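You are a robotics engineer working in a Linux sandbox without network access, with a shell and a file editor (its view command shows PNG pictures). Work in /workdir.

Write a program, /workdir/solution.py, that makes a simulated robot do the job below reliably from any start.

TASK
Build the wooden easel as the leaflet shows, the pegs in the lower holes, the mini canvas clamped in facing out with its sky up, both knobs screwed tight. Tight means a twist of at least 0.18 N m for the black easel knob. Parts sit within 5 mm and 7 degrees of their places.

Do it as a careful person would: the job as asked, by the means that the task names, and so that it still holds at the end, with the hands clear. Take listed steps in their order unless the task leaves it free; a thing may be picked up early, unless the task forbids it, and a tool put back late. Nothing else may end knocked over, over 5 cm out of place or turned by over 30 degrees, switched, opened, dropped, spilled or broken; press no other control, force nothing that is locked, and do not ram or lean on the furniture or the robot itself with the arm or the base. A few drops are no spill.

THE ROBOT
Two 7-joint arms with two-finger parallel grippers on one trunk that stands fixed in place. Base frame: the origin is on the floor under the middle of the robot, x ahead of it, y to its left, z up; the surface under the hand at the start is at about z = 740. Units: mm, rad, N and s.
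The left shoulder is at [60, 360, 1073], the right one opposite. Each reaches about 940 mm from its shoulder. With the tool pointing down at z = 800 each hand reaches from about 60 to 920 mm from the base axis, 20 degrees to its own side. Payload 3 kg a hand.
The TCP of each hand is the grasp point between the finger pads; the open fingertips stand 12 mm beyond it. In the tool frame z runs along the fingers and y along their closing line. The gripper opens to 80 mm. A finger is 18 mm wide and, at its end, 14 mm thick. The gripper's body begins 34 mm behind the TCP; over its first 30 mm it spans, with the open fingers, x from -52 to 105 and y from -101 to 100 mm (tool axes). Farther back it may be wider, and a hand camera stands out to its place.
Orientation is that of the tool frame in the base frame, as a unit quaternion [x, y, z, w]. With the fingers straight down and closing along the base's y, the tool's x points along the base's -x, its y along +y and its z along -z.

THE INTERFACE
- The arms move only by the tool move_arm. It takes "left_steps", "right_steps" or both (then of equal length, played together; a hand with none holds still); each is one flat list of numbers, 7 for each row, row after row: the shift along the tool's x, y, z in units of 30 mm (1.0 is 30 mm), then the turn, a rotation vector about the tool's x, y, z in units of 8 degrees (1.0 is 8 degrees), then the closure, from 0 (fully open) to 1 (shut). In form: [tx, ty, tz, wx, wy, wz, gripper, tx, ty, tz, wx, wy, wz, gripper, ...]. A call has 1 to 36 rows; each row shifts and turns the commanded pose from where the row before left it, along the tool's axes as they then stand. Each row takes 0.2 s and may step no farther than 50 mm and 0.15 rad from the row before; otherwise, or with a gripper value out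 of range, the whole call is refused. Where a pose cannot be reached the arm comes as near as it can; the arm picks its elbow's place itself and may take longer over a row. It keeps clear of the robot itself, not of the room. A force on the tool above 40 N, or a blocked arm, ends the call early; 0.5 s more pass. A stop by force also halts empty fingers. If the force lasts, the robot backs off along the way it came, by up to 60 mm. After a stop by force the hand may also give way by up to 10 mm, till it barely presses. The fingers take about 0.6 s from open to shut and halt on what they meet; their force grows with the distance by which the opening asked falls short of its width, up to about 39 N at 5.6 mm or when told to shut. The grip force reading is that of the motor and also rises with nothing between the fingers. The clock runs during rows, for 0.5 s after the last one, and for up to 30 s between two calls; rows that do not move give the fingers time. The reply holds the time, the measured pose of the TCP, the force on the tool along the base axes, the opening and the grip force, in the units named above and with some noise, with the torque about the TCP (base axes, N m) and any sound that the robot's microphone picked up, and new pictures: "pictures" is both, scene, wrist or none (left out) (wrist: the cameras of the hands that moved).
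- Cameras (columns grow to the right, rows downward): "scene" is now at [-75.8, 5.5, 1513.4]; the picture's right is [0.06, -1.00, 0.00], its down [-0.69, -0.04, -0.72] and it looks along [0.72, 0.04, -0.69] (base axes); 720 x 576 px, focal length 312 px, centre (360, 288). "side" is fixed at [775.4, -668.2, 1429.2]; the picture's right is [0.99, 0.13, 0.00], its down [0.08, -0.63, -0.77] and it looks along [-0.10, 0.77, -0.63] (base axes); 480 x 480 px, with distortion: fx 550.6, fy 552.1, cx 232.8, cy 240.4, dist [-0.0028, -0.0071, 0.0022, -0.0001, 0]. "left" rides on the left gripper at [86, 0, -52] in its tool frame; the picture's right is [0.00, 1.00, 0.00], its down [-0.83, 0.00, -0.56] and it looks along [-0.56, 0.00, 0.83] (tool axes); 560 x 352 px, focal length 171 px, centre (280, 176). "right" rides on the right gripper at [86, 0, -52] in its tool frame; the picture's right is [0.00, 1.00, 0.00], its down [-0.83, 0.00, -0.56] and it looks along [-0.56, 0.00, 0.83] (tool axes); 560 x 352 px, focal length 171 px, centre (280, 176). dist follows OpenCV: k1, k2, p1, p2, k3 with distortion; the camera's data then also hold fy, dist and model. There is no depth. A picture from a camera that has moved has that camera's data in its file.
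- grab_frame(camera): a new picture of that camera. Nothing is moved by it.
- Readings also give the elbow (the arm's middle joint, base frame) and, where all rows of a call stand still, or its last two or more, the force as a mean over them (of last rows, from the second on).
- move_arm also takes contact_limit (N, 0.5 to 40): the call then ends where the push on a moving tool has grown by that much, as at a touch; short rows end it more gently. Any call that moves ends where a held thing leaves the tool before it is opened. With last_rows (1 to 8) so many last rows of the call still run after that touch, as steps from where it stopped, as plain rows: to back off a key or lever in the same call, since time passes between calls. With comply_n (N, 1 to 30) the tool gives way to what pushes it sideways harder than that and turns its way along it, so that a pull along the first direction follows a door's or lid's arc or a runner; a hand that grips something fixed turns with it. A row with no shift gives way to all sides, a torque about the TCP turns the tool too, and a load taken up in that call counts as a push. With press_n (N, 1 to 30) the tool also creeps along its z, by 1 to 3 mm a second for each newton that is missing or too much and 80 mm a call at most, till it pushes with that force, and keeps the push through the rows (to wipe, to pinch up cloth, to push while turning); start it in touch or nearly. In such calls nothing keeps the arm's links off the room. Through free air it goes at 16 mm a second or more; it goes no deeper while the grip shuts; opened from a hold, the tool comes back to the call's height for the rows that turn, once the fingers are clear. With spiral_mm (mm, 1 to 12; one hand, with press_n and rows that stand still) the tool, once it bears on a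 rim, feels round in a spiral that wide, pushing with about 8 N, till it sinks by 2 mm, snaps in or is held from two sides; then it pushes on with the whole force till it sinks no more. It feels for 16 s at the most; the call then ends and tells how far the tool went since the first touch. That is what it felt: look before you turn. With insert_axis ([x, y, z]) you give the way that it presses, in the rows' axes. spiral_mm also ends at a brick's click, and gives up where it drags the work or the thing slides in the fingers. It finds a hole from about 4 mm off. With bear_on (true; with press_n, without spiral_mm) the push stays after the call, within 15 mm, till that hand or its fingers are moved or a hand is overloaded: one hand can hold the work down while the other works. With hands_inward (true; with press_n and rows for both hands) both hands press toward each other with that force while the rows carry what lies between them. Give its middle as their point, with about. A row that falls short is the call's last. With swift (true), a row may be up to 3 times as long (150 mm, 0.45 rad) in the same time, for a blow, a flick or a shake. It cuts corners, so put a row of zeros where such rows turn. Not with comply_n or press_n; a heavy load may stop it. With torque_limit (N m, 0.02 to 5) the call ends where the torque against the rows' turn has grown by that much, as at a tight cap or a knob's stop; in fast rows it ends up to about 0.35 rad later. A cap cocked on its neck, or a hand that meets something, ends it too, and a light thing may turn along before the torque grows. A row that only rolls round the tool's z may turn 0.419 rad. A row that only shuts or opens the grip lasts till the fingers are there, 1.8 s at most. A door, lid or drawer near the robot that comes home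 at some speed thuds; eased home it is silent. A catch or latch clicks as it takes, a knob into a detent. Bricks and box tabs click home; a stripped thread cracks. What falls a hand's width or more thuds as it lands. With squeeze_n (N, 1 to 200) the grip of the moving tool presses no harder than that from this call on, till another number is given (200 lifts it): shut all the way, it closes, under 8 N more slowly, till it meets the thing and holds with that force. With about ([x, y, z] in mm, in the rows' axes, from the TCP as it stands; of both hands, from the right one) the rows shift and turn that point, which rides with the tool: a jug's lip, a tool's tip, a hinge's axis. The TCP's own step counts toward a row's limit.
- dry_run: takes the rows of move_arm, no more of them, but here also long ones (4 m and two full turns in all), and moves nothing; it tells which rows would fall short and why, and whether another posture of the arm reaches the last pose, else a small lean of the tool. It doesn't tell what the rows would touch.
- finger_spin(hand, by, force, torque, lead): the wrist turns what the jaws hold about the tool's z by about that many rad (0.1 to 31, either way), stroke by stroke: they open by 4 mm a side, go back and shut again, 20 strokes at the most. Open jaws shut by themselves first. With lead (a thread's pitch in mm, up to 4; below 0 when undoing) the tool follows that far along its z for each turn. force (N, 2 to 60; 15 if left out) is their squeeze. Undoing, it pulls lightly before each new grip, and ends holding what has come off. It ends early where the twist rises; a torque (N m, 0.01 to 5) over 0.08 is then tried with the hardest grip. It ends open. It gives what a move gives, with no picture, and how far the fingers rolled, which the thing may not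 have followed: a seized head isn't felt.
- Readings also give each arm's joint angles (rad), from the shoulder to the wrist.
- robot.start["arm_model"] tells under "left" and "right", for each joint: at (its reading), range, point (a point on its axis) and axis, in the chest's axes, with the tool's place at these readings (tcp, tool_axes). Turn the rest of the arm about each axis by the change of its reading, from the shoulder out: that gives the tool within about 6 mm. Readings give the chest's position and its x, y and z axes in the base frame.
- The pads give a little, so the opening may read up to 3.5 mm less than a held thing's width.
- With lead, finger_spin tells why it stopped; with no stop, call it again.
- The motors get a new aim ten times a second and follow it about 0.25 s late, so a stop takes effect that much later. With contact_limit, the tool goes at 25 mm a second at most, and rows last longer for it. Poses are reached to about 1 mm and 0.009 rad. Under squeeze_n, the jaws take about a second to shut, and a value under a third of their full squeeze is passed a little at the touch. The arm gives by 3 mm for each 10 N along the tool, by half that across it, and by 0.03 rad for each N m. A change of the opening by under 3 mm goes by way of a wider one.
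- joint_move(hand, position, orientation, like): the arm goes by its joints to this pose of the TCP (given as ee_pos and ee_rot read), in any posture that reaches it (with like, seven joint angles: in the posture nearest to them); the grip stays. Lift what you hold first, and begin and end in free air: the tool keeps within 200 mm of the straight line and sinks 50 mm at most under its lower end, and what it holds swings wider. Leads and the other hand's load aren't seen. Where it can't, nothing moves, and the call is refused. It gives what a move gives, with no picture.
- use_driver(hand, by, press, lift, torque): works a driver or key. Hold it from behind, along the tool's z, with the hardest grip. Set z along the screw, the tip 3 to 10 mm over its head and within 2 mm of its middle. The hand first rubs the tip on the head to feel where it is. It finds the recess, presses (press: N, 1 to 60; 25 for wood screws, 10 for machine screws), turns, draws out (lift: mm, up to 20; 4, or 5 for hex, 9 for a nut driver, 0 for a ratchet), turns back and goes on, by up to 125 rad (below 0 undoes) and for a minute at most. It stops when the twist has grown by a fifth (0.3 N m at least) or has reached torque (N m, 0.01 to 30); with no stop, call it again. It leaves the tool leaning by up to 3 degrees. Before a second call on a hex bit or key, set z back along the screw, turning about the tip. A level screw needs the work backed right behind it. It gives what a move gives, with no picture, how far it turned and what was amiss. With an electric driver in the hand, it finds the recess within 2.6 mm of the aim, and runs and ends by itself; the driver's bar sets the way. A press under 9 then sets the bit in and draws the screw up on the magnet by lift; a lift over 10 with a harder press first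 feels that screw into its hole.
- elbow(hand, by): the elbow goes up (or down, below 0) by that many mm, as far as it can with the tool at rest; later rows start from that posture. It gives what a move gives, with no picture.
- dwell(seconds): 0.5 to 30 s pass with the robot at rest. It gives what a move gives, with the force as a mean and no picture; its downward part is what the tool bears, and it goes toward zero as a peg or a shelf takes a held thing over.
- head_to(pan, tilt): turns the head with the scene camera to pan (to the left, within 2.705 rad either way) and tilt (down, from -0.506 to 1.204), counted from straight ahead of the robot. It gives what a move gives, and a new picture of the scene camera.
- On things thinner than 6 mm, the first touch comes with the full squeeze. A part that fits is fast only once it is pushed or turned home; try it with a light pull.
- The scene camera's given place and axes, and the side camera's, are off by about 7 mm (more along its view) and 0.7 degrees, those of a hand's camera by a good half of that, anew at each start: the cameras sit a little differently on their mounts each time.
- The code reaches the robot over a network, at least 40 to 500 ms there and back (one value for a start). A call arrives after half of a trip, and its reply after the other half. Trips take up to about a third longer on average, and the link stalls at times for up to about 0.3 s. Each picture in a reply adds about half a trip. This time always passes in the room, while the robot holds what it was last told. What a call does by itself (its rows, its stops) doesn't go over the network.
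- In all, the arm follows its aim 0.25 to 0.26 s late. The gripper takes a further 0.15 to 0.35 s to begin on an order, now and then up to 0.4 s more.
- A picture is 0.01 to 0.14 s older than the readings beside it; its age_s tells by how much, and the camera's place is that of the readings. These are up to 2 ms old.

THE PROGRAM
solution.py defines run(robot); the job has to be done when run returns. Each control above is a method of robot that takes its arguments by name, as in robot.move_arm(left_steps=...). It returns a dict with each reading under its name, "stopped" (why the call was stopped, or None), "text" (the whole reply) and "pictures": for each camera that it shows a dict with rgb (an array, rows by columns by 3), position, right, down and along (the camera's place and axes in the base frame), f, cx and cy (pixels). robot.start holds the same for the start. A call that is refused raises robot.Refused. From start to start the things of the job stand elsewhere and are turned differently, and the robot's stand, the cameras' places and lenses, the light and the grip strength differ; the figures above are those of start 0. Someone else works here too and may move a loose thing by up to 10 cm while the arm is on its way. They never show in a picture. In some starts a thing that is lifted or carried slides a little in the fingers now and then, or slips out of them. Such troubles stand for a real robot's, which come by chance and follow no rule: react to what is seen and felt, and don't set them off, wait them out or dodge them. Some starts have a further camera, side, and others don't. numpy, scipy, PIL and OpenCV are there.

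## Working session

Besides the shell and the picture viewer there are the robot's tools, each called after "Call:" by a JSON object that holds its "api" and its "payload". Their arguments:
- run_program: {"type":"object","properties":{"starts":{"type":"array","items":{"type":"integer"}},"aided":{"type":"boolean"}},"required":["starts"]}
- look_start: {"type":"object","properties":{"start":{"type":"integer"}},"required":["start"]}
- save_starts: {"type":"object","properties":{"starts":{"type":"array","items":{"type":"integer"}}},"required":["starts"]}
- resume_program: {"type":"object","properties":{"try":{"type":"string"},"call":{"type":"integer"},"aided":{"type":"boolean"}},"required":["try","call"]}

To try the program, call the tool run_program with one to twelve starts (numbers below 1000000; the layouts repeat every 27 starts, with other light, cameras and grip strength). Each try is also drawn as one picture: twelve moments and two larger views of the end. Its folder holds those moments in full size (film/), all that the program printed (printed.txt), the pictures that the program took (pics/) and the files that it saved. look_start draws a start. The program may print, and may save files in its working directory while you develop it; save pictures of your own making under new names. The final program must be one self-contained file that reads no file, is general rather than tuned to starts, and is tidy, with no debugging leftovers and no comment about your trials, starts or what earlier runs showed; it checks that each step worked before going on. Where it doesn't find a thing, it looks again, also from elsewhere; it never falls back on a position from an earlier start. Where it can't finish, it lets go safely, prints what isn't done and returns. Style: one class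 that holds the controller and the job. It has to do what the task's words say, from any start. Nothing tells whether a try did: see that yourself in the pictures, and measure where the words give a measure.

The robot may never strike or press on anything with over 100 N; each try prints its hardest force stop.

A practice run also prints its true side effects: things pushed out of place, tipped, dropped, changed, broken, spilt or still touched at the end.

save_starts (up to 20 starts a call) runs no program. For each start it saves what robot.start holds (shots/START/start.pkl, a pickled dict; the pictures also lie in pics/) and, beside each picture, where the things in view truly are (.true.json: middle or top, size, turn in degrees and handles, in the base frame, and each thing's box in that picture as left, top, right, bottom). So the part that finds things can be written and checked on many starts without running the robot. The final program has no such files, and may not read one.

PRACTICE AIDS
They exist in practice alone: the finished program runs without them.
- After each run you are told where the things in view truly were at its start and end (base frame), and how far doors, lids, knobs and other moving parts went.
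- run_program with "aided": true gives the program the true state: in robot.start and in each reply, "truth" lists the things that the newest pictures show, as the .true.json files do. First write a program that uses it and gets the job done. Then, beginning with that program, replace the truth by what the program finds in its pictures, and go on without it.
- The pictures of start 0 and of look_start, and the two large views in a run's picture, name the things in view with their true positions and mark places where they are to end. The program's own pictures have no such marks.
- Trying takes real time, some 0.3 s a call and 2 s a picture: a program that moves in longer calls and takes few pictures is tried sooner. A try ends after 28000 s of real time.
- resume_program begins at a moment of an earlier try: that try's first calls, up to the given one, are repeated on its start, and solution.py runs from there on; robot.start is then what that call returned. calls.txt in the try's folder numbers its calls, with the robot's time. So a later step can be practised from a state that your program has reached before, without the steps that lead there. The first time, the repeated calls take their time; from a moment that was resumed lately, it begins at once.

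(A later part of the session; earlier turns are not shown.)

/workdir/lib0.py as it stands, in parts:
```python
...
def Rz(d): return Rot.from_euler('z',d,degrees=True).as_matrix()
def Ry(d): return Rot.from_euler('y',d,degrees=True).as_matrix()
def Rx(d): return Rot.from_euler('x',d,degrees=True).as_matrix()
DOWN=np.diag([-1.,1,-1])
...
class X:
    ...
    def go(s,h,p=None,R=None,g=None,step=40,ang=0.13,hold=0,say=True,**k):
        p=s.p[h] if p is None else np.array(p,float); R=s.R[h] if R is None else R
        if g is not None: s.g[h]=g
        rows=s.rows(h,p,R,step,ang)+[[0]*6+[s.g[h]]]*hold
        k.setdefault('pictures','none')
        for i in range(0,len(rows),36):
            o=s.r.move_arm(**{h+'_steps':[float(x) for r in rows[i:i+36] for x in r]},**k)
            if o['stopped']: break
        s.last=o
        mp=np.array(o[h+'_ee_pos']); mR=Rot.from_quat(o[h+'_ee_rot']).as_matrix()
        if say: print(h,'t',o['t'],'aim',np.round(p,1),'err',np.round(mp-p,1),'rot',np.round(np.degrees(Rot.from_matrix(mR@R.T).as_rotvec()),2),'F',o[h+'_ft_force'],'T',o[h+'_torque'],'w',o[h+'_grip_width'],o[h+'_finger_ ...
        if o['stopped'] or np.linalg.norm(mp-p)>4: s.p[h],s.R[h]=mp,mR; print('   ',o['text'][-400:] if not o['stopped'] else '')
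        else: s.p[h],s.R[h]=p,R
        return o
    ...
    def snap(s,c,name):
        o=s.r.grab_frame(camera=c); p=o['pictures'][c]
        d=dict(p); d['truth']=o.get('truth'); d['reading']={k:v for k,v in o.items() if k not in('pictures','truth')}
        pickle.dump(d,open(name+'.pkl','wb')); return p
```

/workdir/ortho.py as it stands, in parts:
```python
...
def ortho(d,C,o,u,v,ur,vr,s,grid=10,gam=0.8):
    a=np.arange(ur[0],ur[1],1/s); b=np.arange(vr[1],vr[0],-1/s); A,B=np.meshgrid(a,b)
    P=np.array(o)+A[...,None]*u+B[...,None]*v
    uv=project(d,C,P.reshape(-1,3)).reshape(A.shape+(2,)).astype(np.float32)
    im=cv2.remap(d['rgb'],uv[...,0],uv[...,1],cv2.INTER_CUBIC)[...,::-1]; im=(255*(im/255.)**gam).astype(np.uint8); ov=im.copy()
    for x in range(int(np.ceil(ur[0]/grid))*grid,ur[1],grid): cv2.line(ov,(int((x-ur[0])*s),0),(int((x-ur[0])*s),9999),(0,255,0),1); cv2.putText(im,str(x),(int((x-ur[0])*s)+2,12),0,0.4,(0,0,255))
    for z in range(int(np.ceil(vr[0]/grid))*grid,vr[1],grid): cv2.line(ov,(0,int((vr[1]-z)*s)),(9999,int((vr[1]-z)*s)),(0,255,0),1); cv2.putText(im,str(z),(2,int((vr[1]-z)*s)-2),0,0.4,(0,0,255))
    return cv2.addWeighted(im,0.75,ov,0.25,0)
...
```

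View /workdir/v/a.png

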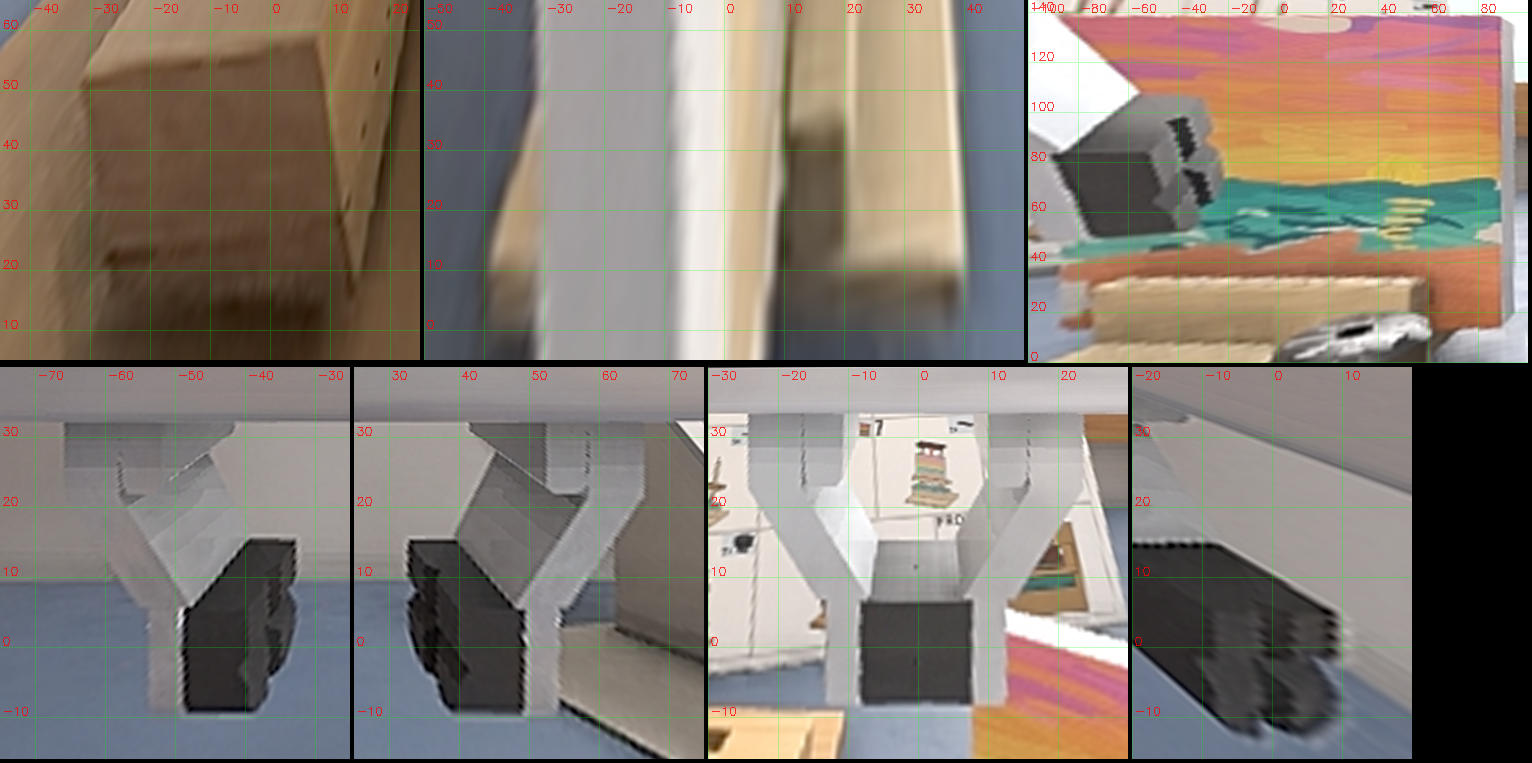

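```bash
cd /workdir
cat > ex1.py <<'E'
def run(robot):
    x=X(robot)
    def th(n):
        o=robot.grab_frame(camera='scene'); return [(t['centre'],t['yaw'],t['tilt']) for t in o['truth'] if n in t['name']]
    x.go('right',[500,-400,1050])
    h='left'
    x.go(h,[600,200,900],DOWN)
    for i in range(2): x.go(h,hold=3)
    for d in ([0.3,0,0],[0.3,0,0],[0.3,0,0],[-0.3,0,0],[-0.3,0,0],[0,0.5,0],[0,0.5,0],[0,-.5,0],[0,0,.5],[0,0,.5],[0,0,-1]):
        x.go(h,x.p[h]+d)
    x.go(h,[700,100,900],step=10)
    x.go(h,[600,200,900],step=5,hold=2)
    b=th('base')[0]; print(b)
    Rb=Rz(b[1])@Rx(-10); c=np.array([b[0][0],b[0][1],740.])+Rz(b[1])@[0,12,56.4]
    R=Rb@np.c_[[1,0,0],[0,-1,0],[0,0,-1]]
    print(R.round(2))
    x.go(h,c+Rb@[0,0,60],R,g=0.2)
    b=th('base')[0]; print(b); c=np.array([b[0][0],b[0][1],740.])+Rz(b[1])@[0,12,56.4]
    x.go(h,c+Rb@[0,0,-16],step=15); x.go(h,g=1,hold=3)
    x.go(h,x.p[h]+[0,0,70],step=10,hold=4); print(th('base'))
    x.go(h,x.p[h]+[-90,30,0],step=15)
    x.go(h,R=Rz(-89)@x.R[h]); x.go(h,R=Rz(-89)@x.R[h]); print(th('base')); x.snap(h,'base')
    x.go(h,x.p[h]+[45,30,0],step=15)
    x.go(h,x.p[h]+[0,0,-75],step=5,contact_limit=8); x.go(h,g=0.2,hold=3); x.go(h,x.p[h]+[-20,0,90]); print(th('base'))
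    x.go(h,[700,300,900],Rz(-5)@DOWN)
    # crown
    k=th('crown')[0]; print(k)
    R=Ry(-28)@DOWN
    x.go(h,[k[0][0]-6,k[0][1],790],R,g=1)
    x.go(h,x.p[h]+[0,0,-35],step=3,contact_limit=3,hold=0); x.go(h,hold=3)
    x.go(h,x.p[h]+[0,0,-1],hold=3)
    x.go(h,x.p[h]+[-20,0,0],step=5); x.go(h,x.p[h]+[-20,0,0],step=5); x.snap(h,'crown')
    x.go(h,x.p[h]+[0,0,60]);print(th('crown'))
    # ledge by its end
    k=th('ledge')[0]; k=[t for t in [(t['centre'],t['yaw']) for t in robot.grab_frame(camera='scene')['truth'] if t['name']=='canvas ledge']][0]; print(k)
    Rb=Rz(k[1]); t=np.radians(51)
    z=Rb@[np.sin(t),0,-np.cos(t)]; xx=Rb@[np.cos(t),0,np.sin(t)]; R=np.c_[xx,np.cross(z,xx),z]
    p=np.array([k[0][0],k[0][1],740.])+Rb@[-100,0,16]
    x.go(h,p+[0,0,100],R,g=0.15); x.go(h,p+[0,0,10]); x.go(h,p+[0,0,-10],step=2,contact_limit=3); x.go(h,x.p[h]+[0,0,2]); x.go(h,g=1,hold=3); x.snap(h,'l0')
    x.go(h,x.p[h]+[0,0,60],step=10,hold=4); x.snap(h,'l1'); print(th('canvas ledge'))
    robot.dwell(seconds=20); x.snap(h,'l2'); print(th('canvas ledge'))
    x.go(h,x.p[h]+[0,0,100]); x.go(h,x.p[h]+[0,0,-100]); x.snap(h,'l3'); print(th('canvas ledge'))
    x.go(h,x.p[h]+[0,0,-60],step=4,contact_limit=4);x.go(h,g=0.15,hold=3);x.go(h,x.p[h]+[0,0,100])
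E
sed -i "s/print('   ',o\['text'\]\[-400:\] if not o\['stopped'\] else '')/print('    REBASED',[l for l in o['text'].split(chr(10)) if not l.startswith(('left_','right_','chest','head','t:'))])/" lib0.py
cat lib0.py ex1.py > solution.py
```

```text
(no output)
```

Call:
{"api": "run_program", "payload": {"starts": [5], "aided": true}}

```text
start 5: the program ran to its end; ended at 115 s after 70 calls; force stops 0; side effects: none; picture: runs/007_start5/film.png
truly, at the start (base frame, mm): easel base middle [794.0, 25.0, 770.0], turned 88.0 degrees; easel upright middle [576.0, 27.0, 748.0], turned 89.0 degrees; ledge peg middle [584.0, -152.0, 764.0], turned -68.0 degrees; easel upright middle [632.0, 12.0, 748.0], turned 91.0 degrees; ledge peg middle [533.0, -88.0, 764.0], turned -13.0 degrees; brush trough middle [592.0, 309.0, 747.0], turned -81.0 degrees; canvas ledge middle [688.0, 286.0, 751.0], turned -92.0 degrees; dark canvas clamp middle [781.0, 300.0, 751.0], turned -82.0 degrees; crown rail middle [883.0, 356.0, 746.0], turned -90.0 degrees; mini canvas middle [786.0, -275.0, 815.0], turned -53.0 degrees; black easel knob middle [650.0, -311.0, 782.0], turned -88.0 degrees; black easel knob middle [652.0, -359.0, 782.0], turned -88.0 degrees; fittings block middle [649.0, -291.0, 760.0], turned -88.0 degrees; slotted canvas block middle [786.0, -275.0, 757.0], turned -53.0 degrees; black canvas cradle middle [632.0, -517.0, 748.0], turned -90.0 degrees
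truly, at the end (base frame, mm): easel base middle [705.0, 58.0, 781.0], turned -84.0 degrees; easel upright middle [576.0, 27.0, 748.0], turned 89.0 degrees; ledge peg middle [584.0, -152.0, 764.0], turned -68.0 degrees; easel upright middle [632.0, 12.0, 748.0], turned 171.0 degrees; ledge peg middle [533.0, -88.0, 764.0], turned -13.0 degrees; brush trough middle [592.0, 309.0, 747.0], turned -81.0 degrees; canvas ledge middle [688.0, 286.0, 752.0], turned -92.0 degrees; dark canvas clamp middle [781.0, 300.0, 751.0], turned -82.0 degrees; crown rail middle [883.0, 356.0, 746.0], turned -90.0 degrees; mini canvas middle [786.0, -275.0, 815.0], turned -53.0 degrees; black easel knob middle [650.0, -311.0, 782.0], turned -88.0 degrees; black easel knob middle [652.0, -359.0, 782.0], turned -88.0 degrees; fittings block middle [649.0, -291.0, 760.0], turned -88.0 degrees; black canvas cradle middle [632.0, -517.0, 748.0], turned -90.0 degrees; black canvas cradle middle [632.0, -587.0, 748.0], turned -90.0 degrees; slotted canvas block middle [786.0, -275.0, 757.0], turned -53.0 degrees
T [0.0, 0.02, -0.01] w 0.0 17.7 stop None
[([883.0, 356.0, 746.0], -90.0, 0)]
([688.0, 286.0, 752.0], -92.0)
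left t 66.0 aim [691.5 385.9 856. ] err [ -42.3 -247.    85.1] rot [40.    7.86  1.78] F [-0.3, -0.4, -0.6] T [0.02, 0.0, -0.01] w 67.4 0.1 stop None
    REBASED ['left hand out of reach, approached as far as the arm can: row 2 (row 2: joint 2, 7 at its end (1 is at the shoulder); short by 4.0 mm and 0.017 rad)', "left joints allow a turn about the tool's z of: [0.0, -5.76]"]
left t 66.9 aim [691.5 385.9 766. ] err [ -41.9 -240.8  169.5] rot [0.05 0.05 0.56] F [-0.1, 0.0, -0.3] T [-0.01, 0.0, 0.03] w 67.4 0.1 stop None
    REBASED ['left hand out of reach, approached as far as the arm can: row 1 (row 1: joint 2, 7 at its end (1 is at the shoulder); short by 29.0 mm and 0.0 rad)', "left joints allow a turn about the tool's z of: [0.0, -5.76]"]
left t 78.1 aim [691.5 385.9 746. ] err [ -43.3 -194.3  150.1] rot [ 0.79 -0.39  3.17] F [0.7, -0.1, -0.4] T [-0.02, -0.02, 0.04] w 67.4 0.0 stop None
    REBASED ['left hand out of reach, approached as far as the arm can: row 8 (row 8: joint 2, 7 at its end (1 is at the shoulder); short by 4.0 mm and 0.017 rad)', "left joints allow a turn about the tool's z of: [0.0, -5.76]"]
left t 78.9 aim [648.2 191.6 898.1] err [ 0.  -0.3  0.5] rot [ 0.09 -0.08  0.  ] F [-0.2, 0.4, 0.8] T [-0.02, 0.0, 0.01] w 67.4 0.0 stop None
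left t 80.8 aim [648.2 191.6 898.1] err [ 0.  -0.3  0.6] rot [ 0.01 -0.16  0.01] F [-0.8, 0.4, 0.0] T [0.01, 0.0, 0.01] w 0.0 18.2 stop None
left t 83.7 aim [648.2 191.6 958.1] err [-0.6 -0.1  0.7] rot [ 0.09 -0.08  0.  ] F [-0.2, 0.0, 0.0] T [0.0, 0.01, -0.03] w 0.0 17.9 stop None
[([688.0, 286.0, 752.0], -92.0, 0)]
[([688.0, 286.0, 752.0], -92.0, 0)]
left t 106.6 aim [ 648.2  191.6 1058.1] err [1.9 0.8 1. ] rot [ 0.01 -0.16  0.01] F [-0.2, -0.2, -0.2] T [-0.02, -0.01, 0.03] w 0.0 17.8 stop None
left t 107.9 aim [648.2 191.6 958.1] err [ 0.4 -0.5  2.2] rot [ 0.09 -0.08  0.  ] F [0.0, -0.5, 0.2] T [0.01, -0.01, 0.03] w 0.0 18.1 stop None
[([688.0, 286.0, 752.0], -92.0, 0)]
left t 112.0 aim [648.2 191.6 898.1] err [-0.5  0.4  1.2] rot [ 0.24  0.1  -0.02] F [-0.3, -0.3, 0.1] T [0.01, 0.02, 0.01] w 0.0 18.0 stop None
left t 114.0 aim [648.2 191.6 898.1] err [-0.5  0.7  1.5] rot [ 0.24  0.1  -0.02] F [-0.5, 0.2, -0.6] T [-0.01, 0.01, 0.02] w 68.1 0.0 stop None
left t 115.3 aim [648.2 191.6 998.1] err [-2.8  1.3  1.7] rot [ 0.24  0.1  -0.02] F [-0.4, 0.2, 0.0] T [-0.01, 0.04, -0.03] w 68.1 0.1 stop None
```

```bash
cd /workdir; cat $(ls -d runs/* | tail -1)/printed.txt | sed 's/ T \[[^]]*\]//; s/stop None//; s/^left //' | cut -c1-260 | head -62
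```

```text
right t 1.6 aim [ 500. -400. 1050.] err [-2.2  0.3  2.8] rot [0.23 0.   0.11] F [-0.2, 0.0, 0.5] w 80.0 0.1 
t 3.1 aim [600. 200. 900.] err [ 1.1 -0.8 -1.2] rot [0. 0. 0.] F [-0.3, -0.1, 1.3] w 79.8 0.0 
t 4.5 aim [600. 200. 900.] err [ 1.1 -0.7 -1.2] rot [0. 0. 0.] F [-0.4, -0.1, 0.0] w 79.8 0.0 
t 6.0 aim [600. 200. 900.] err [ 1.1 -0.7 -1.2] rot [0. 0. 0.] F [0.5, 0.7, 0.2] w 79.8 0.1 
t 6.8 aim [600.3 200.  900. ] err [ 0.8  0.6 -1.5] rot [0. 0. 0.] F [1.1, -0.3, -0.2] w 79.8 0.1 
t 7.8 aim [600.6 200.  900. ] err [ 0.5  0.5 -0.5] rot [0. 0. 0.] F [0.1, -0.6, -0.1] w 79.8 0.1 
t 8.6 aim [600.9 200.  900. ] err [0.2 0.5 0.6] rot [0. 0. 0.] F [-1.0, -0.2, -0.1] w 79.8 0.1 
t 9.5 aim [600.6 200.  900. ] err [0.4 0.5 0.6] rot [0. 0. 0.] F [0.0, 0.6, -0.6] w 79.8 0.1 
t 10.3 aim [600.3 200.  900. ] err [ 0.2 -0.5 -0.2] rot [0. 0. 0.] F [0.3, -0.1, 0.1] w 79.8 0.0 
t 11.2 aim [600.3 200.5 900. ] err [ 0.2 -1.  -0.1] rot [0. 0. 0.] F [0.3, -0.3, 0.1] w 79.8 0.0 
t 12.1 aim [600.3 201.  900. ] err [ 0.2 -0.6  0. ] rot [0. 0. 0.] F [0.2, 0.3, -0.8] w 79.8 0.0 
t 12.9 aim [600.3 200.5 900. ] err [ 0.2 -0.1  0. ] rot [0. 0. 0.] F [-0.5, 0.5, 0.4] w 79.8 0.1 
t 13.8 aim [600.3 200.5 900.5] err [ 0.4 -0.1  0.5] rot [0. 0. 0.] F [-0.1, 1.7, 0.2] w 79.8 0.1 
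t 14.7 aim [600.3 200.5 901. ] err [ 0.4 -0.1  0. ] rot [0. 0. 0.] F [0.0, -0.5, 0.2] w 79.8 0.0 
t 15.6 aim [600.3 200.5 900. ] err [0.4 0.  1. ] rot [0. 0. 0.] F [-0.3, 0.5, -0.4] w 79.8 0.2 
t 19.2 aim [700. 100. 900.] err [0.3 1.1 0.5] rot [0.   0.11 0.  ] F [-0.6, -0.6, -0.5] w 79.8 0.0 
t 26.1 aim [600. 200. 900.] err [ 0.  -1.1 -0.1] rot [0. 0. 0.] F [0.9, 0.5, -0.7] w 79.8 0.1 
([794.0, 25.0, 770.0], 88.0, 0)
[[ 0.03  0.98  0.17]
 [ 1.   -0.03 -0.01]
 [ 0.    0.17 -0.98]]
t 29.7 aim [771.6  25.8 855.5] err [-0.4 -0.4  0.7] rot [ 0.02  0.1  -0.03] F [0.0, 0.2, 0.5] w 63.9 0.0 
([794.0, 25.0, 770.0], 88.0, 0)
t 31.7 aim [784.8  25.3 780.6] err [ 0.  -1.3 -0.3] rot [-0.16  0.11  0.12] F [-1.1, 0.7, -0.5] w 63.9 0.1 
t 33.6 aim [784.8  25.3 780.6] err [-0.2 -1.1 -0.3] rot [-0.05  0.18 -0.2 ] F [2.8, 0.1, 0.2] w 40.0 22.7 
t 36.5 aim [784.8  25.3 850.6] err [ 0.3  0.5 -0.8] rot [ 0.03 -0.22 -0.19] F [-0.7, 0.2, -6.7] w 40.2 22.1 
[([795.0, 27.0, 839.0], 88.0, 1)]
t 38.8 aim [694.8  55.3 850.6] err [-0.2 -1.5 -1.6] rot [ 0.03 -0.22 -0.19] F [0.3, -0.6, -7.0] w 40.2 22.2 
t 41.9 aim [694.8  55.3 850.6] err [ 1.2 -1.2  0.5] rot [0.13 0.15 0.07] F [0.1, -1.1, -6.4] w 40.2 22.6 
t 45.1 aim [694.8  55.3 850.6] err [-0.1 -1.   0.1] rot [ 0.07 -0.    7.32] F [-0.5, -0.6, -7.0] w 40.2 22.7 
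[([686.0, 53.0, 840.0], -83.0, 1)]
t 46.6 aim [739.8  85.3 850.6] err [-42.5 -25.1  -0.4] rot [ 0.07 -0.    7.32] F [0.1, 0.1, -6.7] w 40.2 22.7 
    REBASED ['left hand out of reach, approached as far as the arm can: row 1 (row 1: joint 2, 7 at its end (1 is at the shoulder); short by 7.0 mm and 0.017 rad)', "left joints allow a turn about the tool's z of: [0.0, -5.585]"]
t 47.9 aim [697.3  60.2 775.2] err [ 1.  -0.2 66.1] rot [-0.03 -0.08  0.49] F [0.3, 0.6, -6.6] w 40.2 22.9 
    REBASED ['left hand out of reach, approached as far as the arm can: row 3 (row 3: joint 2, 7 at its end (1 is at the shoulder); short by 6.0 mm and 0.0 rad)', "left joints allow a turn about the tool's z of: [0.0, -5.585]"]
t 49.7 aim [698.3  60.  841.3] err [0. 0. 0.] rot [0. 0. 0.] F [0.3, -0.8, 0.4] w 64.0 0.1 
t 51.0 aim [678.3  60.  931.3] err [-1.3  1.1  2.2] rot [-0.07 -0.08  0.09] F [-0.6, 0.0, -0.9] w 64.0 0.0 
[([705.0, 58.0, 781.0], -84.0, 6)]
t 52.1 aim [700. 300. 900.] err [ -21.7 -230.5   31.8] rot [ 7.4   8.03 98.81] F [0.0, -0.7, 0.1] w 64.0 0.0 
    REBASED ['left hand out of reach, approached as far as the arm can: row 1 (row 1: joint 7 at its end (1 is at the shoulder); short by 9.0 mm and 0.07 rad)', "left joints allow a turn about the tool's z of: [0.0, -5.76]"]
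([883.0, 356.0, 746.0], -90.0, 0)
t 53.9 aim [877. 356. 790.] err [-198.2 -284.1  141.1] rot [-16.22  29.53  94.2 ] F [0.3, -1.0, 0.0] w 0.0 18.3 
    REBASED ['left hand out of reach, approached as far as the arm can: row 1 (row 1: joint 2, 7 at its end (1 is at the shoulder); short by 25.0 mm and 0.122 rad)', "left joints allow a turn about the tool's z of: [0.0, -5.585]"]
t 56.5 aim [678.8  71.9 896.1] err [1.1 1.3 8.2] rot [0. 0. 0.] F [0.2, 0.8, 0.8] w 0.0 18.3 
    REBASED ['left hand out of reach, approached as far as the arm can: row 10 (row 10: joint 2, 7 at its end (1 is at the shoulder); short by 4.0 mm and 0.0 rad)', "left joints allow a turn about the tool's z of: [0.0, -5.585]"]
t 58.0 aim [679.9  73.2 904.3] err [0.1 0.  0.1] rot [ 0.17 -0.    0.06] F [0.3, -0.2, 0.6] w 0.0 17.8 
t 59.5 aim [679.9  73.2 903.3] err [-0.2  1.1  0.8] rot [0. 0. 0.] F [-0.3, -0.1, -0.2] w 0.0 18.0 
t 60.9 aim [659.9  73.2 903.3] err [ 0.8  0.1 -0.3] rot [ 0.17 -0.16 -0.01] F [-0.9, 0.0, 0.1] w 0.0 18.3 
t 62.4 aim [639.9  73.2 903.3] err [-0.3 -0.1 -0.3] rot [ 0.17 -0.16 -0.01] F [0.7, 0.2, 0.2] w 0.0 18.3 
t 63.7 aim [639.9  73.2 963.3] err [0.  1.  0.2] rot [0. 0. 0.] F [-0.1, 1.2, -0.5] w 0.0 17.7 
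[([883.0, 356.0, 746.0], -90.0, 0)]
([688.0, 286.0, 752.0], -92.0)
t 66.0 aim [691.5 385.9 856. ] err [ -42.3 -247.    85.1] rot [40.    7.86  1.78] F [-0.3, -0.4, -0.6] w 67.4 0.1 
    REBASED ['left hand out of reach, approached as far as the arm can: row 2 (row 2: joint 2, 7 at its end (1 is at the shoulder); short by 4.0 mm and 0.017 rad)', "left joints allow a turn about the tool's z of: [0.0, -5.76]"]
t 66.9 aim [691.5 385.9 766. ] err [ -41.9 -240.8  169.5] rot [0.05 0.05 0.56] F [-0.1, 0.0, -0.3] w 67.4 0.1 
    REBASED ['left hand out of reach, approached as far as the arm can: row 1 (row 1: joint 2, 7 at its end (1 is at the shoulder); short by 29.0 mm and 0.0 rad)', "left joints allow a turn about the tool's z of: [0.0, -5.76]"]
t 78.1 aim [691.5 385.9 746. ] err [ -43.3 -194.3  150.1] rot [ 0.79 -0.39  3.17] F [0.7, -0.1, -0.4] w 67.4 0.0 
    REBASED ['left hand out of reach, approached as far as the arm can: row 8 (row 8: joint 2, 7 at its end (1 is at the shoulder); short by 4.0 mm and 0.017 rad)', "left joints allow a turn about the tool's z of: [0.0, -5.76]"]
t 78.9 aim [648.2 191.6 898.1] err [ 0.  -0.3  0.5] rot [ 0.09 -0.08  0.  ] F [-0.2, 0.4, 0.8] w 67.4 0.0 
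t 80.8 aim [648.2 191.6 898.1] err [ 0.  -0.3  0.6] rot [ 0.01 -0.16  0.01] F [-0.8, 0.4, 0.0] w 0.0 18.2 
t 83.7 aim [648.2 191.6 958.1] err [-0.6 -0.1  0.7] rot [ 0.09 -0.08  0.  ] F [-0.2, 0.0, 0.0] w 0.0 17.9 
[([688.0, 286.0, 752.0], -92.0, 0)]
```

```bash
cd /workdir && ls && cat lib0.py && cat kin.py
```

```text
ex1.py
fit1.py
geo.py
kin.py
lib0.py
mont.py
ortho.py
pics
runs
shots
solution.py
start0
truth.py
v
import numpy as np, cv2, pickle
from scipy.spatial.transform import Rotation as Rot
def unit(v):
    v=np.asarray(v,float); return v/np.linalg.norm(v)
def frame(z,y):
    z=unit(z); y=np.asarray(y,float); y=unit(y-z*(y@z)); return np.c_[np.cross(y,z),y,z]
def Rz(d): return Rot.from_euler('z',d,degrees=True).as_matrix()
def Ry(d): return Rot.from_euler('y',d,degrees=True).as_matrix()
def Rx(d): return Rot.from_euler('x',d,degrees=True).as_matrix()
DOWN=np.diag([-1.,1,-1])
CAMP=np.array([86.,0,-52]); CAMR=np.c_[[0,1,0],unit([-0.828,0,-0.561]),unit([-0.561,0,0.828])]
class X:
    def __init__(s,robot):
        s.r=robot; s.last=robot.start; s.n=0
        s.p={h:np.array(robot.start[h+'_ee_pos'],float) for h in('left','right')}
        s.R={h:Rot.from_quat(robot.start[h+'_ee_rot']).as_matrix() for h in('left','right')}
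        s.g={h:max(0,1-robot.start[h+'_grip_width']/80) for h in('left','right')}
    def rows(s,h,p,R,step=40,ang=0.13,g=None):
        p0,R0=s.p[h],s.R[h]; rv=Rot.from_matrix(R0.T@R).as_rotvec()
        n=int(max(1,np.ceil(np.linalg.norm(p-p0)/step),np.ceil(np.linalg.norm(rv)/ang)))
        out=[]
        for i in range(n):
            Ri=R0@Rot.from_rotvec(rv*i/n).as_matrix()
            out.append(list(Ri.T@(p-p0)/n/30)+list(rv/n/np.radians(8))+[s.g[h] if g is None else g])
        return out
    def go(s,h,p=None,R=None,g=None,step=40,ang=0.13,hold=0,say=True,**k):
        p=s.p[h] if p is None else np.array(p,float); R=s.R[h] if R is None else R
        if g is not None: s.g[h]=g
        rows=s.rows(h,p,R,step,ang)+[[0]*6+[s.g[h]]]*hold
        k.setdefault('pictures','none')
        for i in range(0,len(rows),36):
            o=s.r.move_arm(**{h+'_steps':[float(x) for r in rows[i:i+36] for x in r]},**k)
            if o['stopped']: break
        s.last=o
        mp=np.array(o[h+'_ee_pos']); mR=Rot.from_quat(o[h+'_ee_rot']).as_matrix()
        if say: print(h,'t',o['t'],'aim',np.round(p,1),'err',np.round(mp-p,1),'rot',np.round(np.degrees(Rot.from_matrix(mR@R.T).as_rotvec()),2),'F',o[h+'_ft_force'],'T',o[h+'_torque'],'w',o[h+'_grip_width'],o[h+'_finger_force'],'stop',o['stopped'])
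        if o['stopped'] or np.linalg.norm(mp-p)>4: s.p[h],s.R[h]=mp,mR; print('    REBASED',[l for l in o['text'].split(chr(10)) if not l.startswith(('left_','right_','chest','head','t:'))])
        else: s.p[h],s.R[h]=p,R
        return o
    def look(s,h,campos,R,name,**k):
        s.go(h,np.array(campos)-R@CAMP,R,**k); return s.snap(h,name)
    def snap(s,c,name):
        o=s.r.grab_frame(camera=c); p=o['pictures'][c]
        d=dict(p); d['truth']=o.get('truth'); d['reading']={k:v for k,v in o.items() if k not in('pictures','truth')}
        pickle.dump(d,open(name+'.pkl','wb')); return p
import numpy as np
from scipy.spatial.transform import Rotation as Rot
def rodr(a,t):
    x,y,z=a; c,s=np.cos(t),np.sin(t); C=1-c
    return np.array([[c+x*x*C,x*y*C-z*s,x*z*C+y*s],[y*x*C+z*s,c+y*y*C,y*z*C-x*s],[z*x*C-y*s,z*y*C+x*s,c+z*z*C]])
class Kin:
    def __init__(s,m,chest=(0,0,1073)):
        s.at=np.array(m['at']); s.lo,s.hi=np.array(m['range']).T
        s.pt=np.array(m['point'])+chest; s.ax=np.array(m['axis']); s.ax/=np.linalg.norm(s.ax,axis=1)[:,None]
        s.tcp=np.array(m['tcp'])+chest; s.R0=np.array(m['tool_axes']).T
    def fk(s,q,full=False):
        R=np.eye(3); t=np.zeros(3); P=[];A=[]
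        for i in range(7):
            P.append(R@s.pt[i]+t); A.append(R@s.ax[i])
            Ri=rodr(s.ax[i],q[i]-s.at[i]); t=R@(s.pt[i]-Ri@s.pt[i])+t; R=R@Ri
        p=R@s.tcp+t; Rt=R@s.R0
        return (p,Rt,np.array(P),np.array(A)) if full else (p,Rt)
    def ik(s,p,R,q,it=60,margin=0.03):
        q=np.array(q,float)
        for _ in range(it):
            pc,Rc,P,A=s.fk(q,True)
            e=np.r_[(p-pc)/300,Rot.from_matrix(R@Rc.T).as_rotvec()]
            if np.linalg.norm(e)<5e-4: return q,True
            J=np.vstack([np.cross(A,pc-P).T/300,A.T])
            w=np.ones(7)
            for _ in range(3):
                Jw=J*w
                dq=w*(Jw.T@np.linalg.solve(Jw@Jw.T+2e-3*np.eye(6),e))
                bad=((q+dq>s.hi-margin)&(dq>0)|(q+dq<s.lo+margin)&(dq<0))&(w>0.1)
                if not bad.any(): break
                w[bad]=0.05
            q=np.clip(q+dq*min(1,0.4/np.abs(dq).max()),s.lo+margin,s.hi-margin)
        return q,False
```

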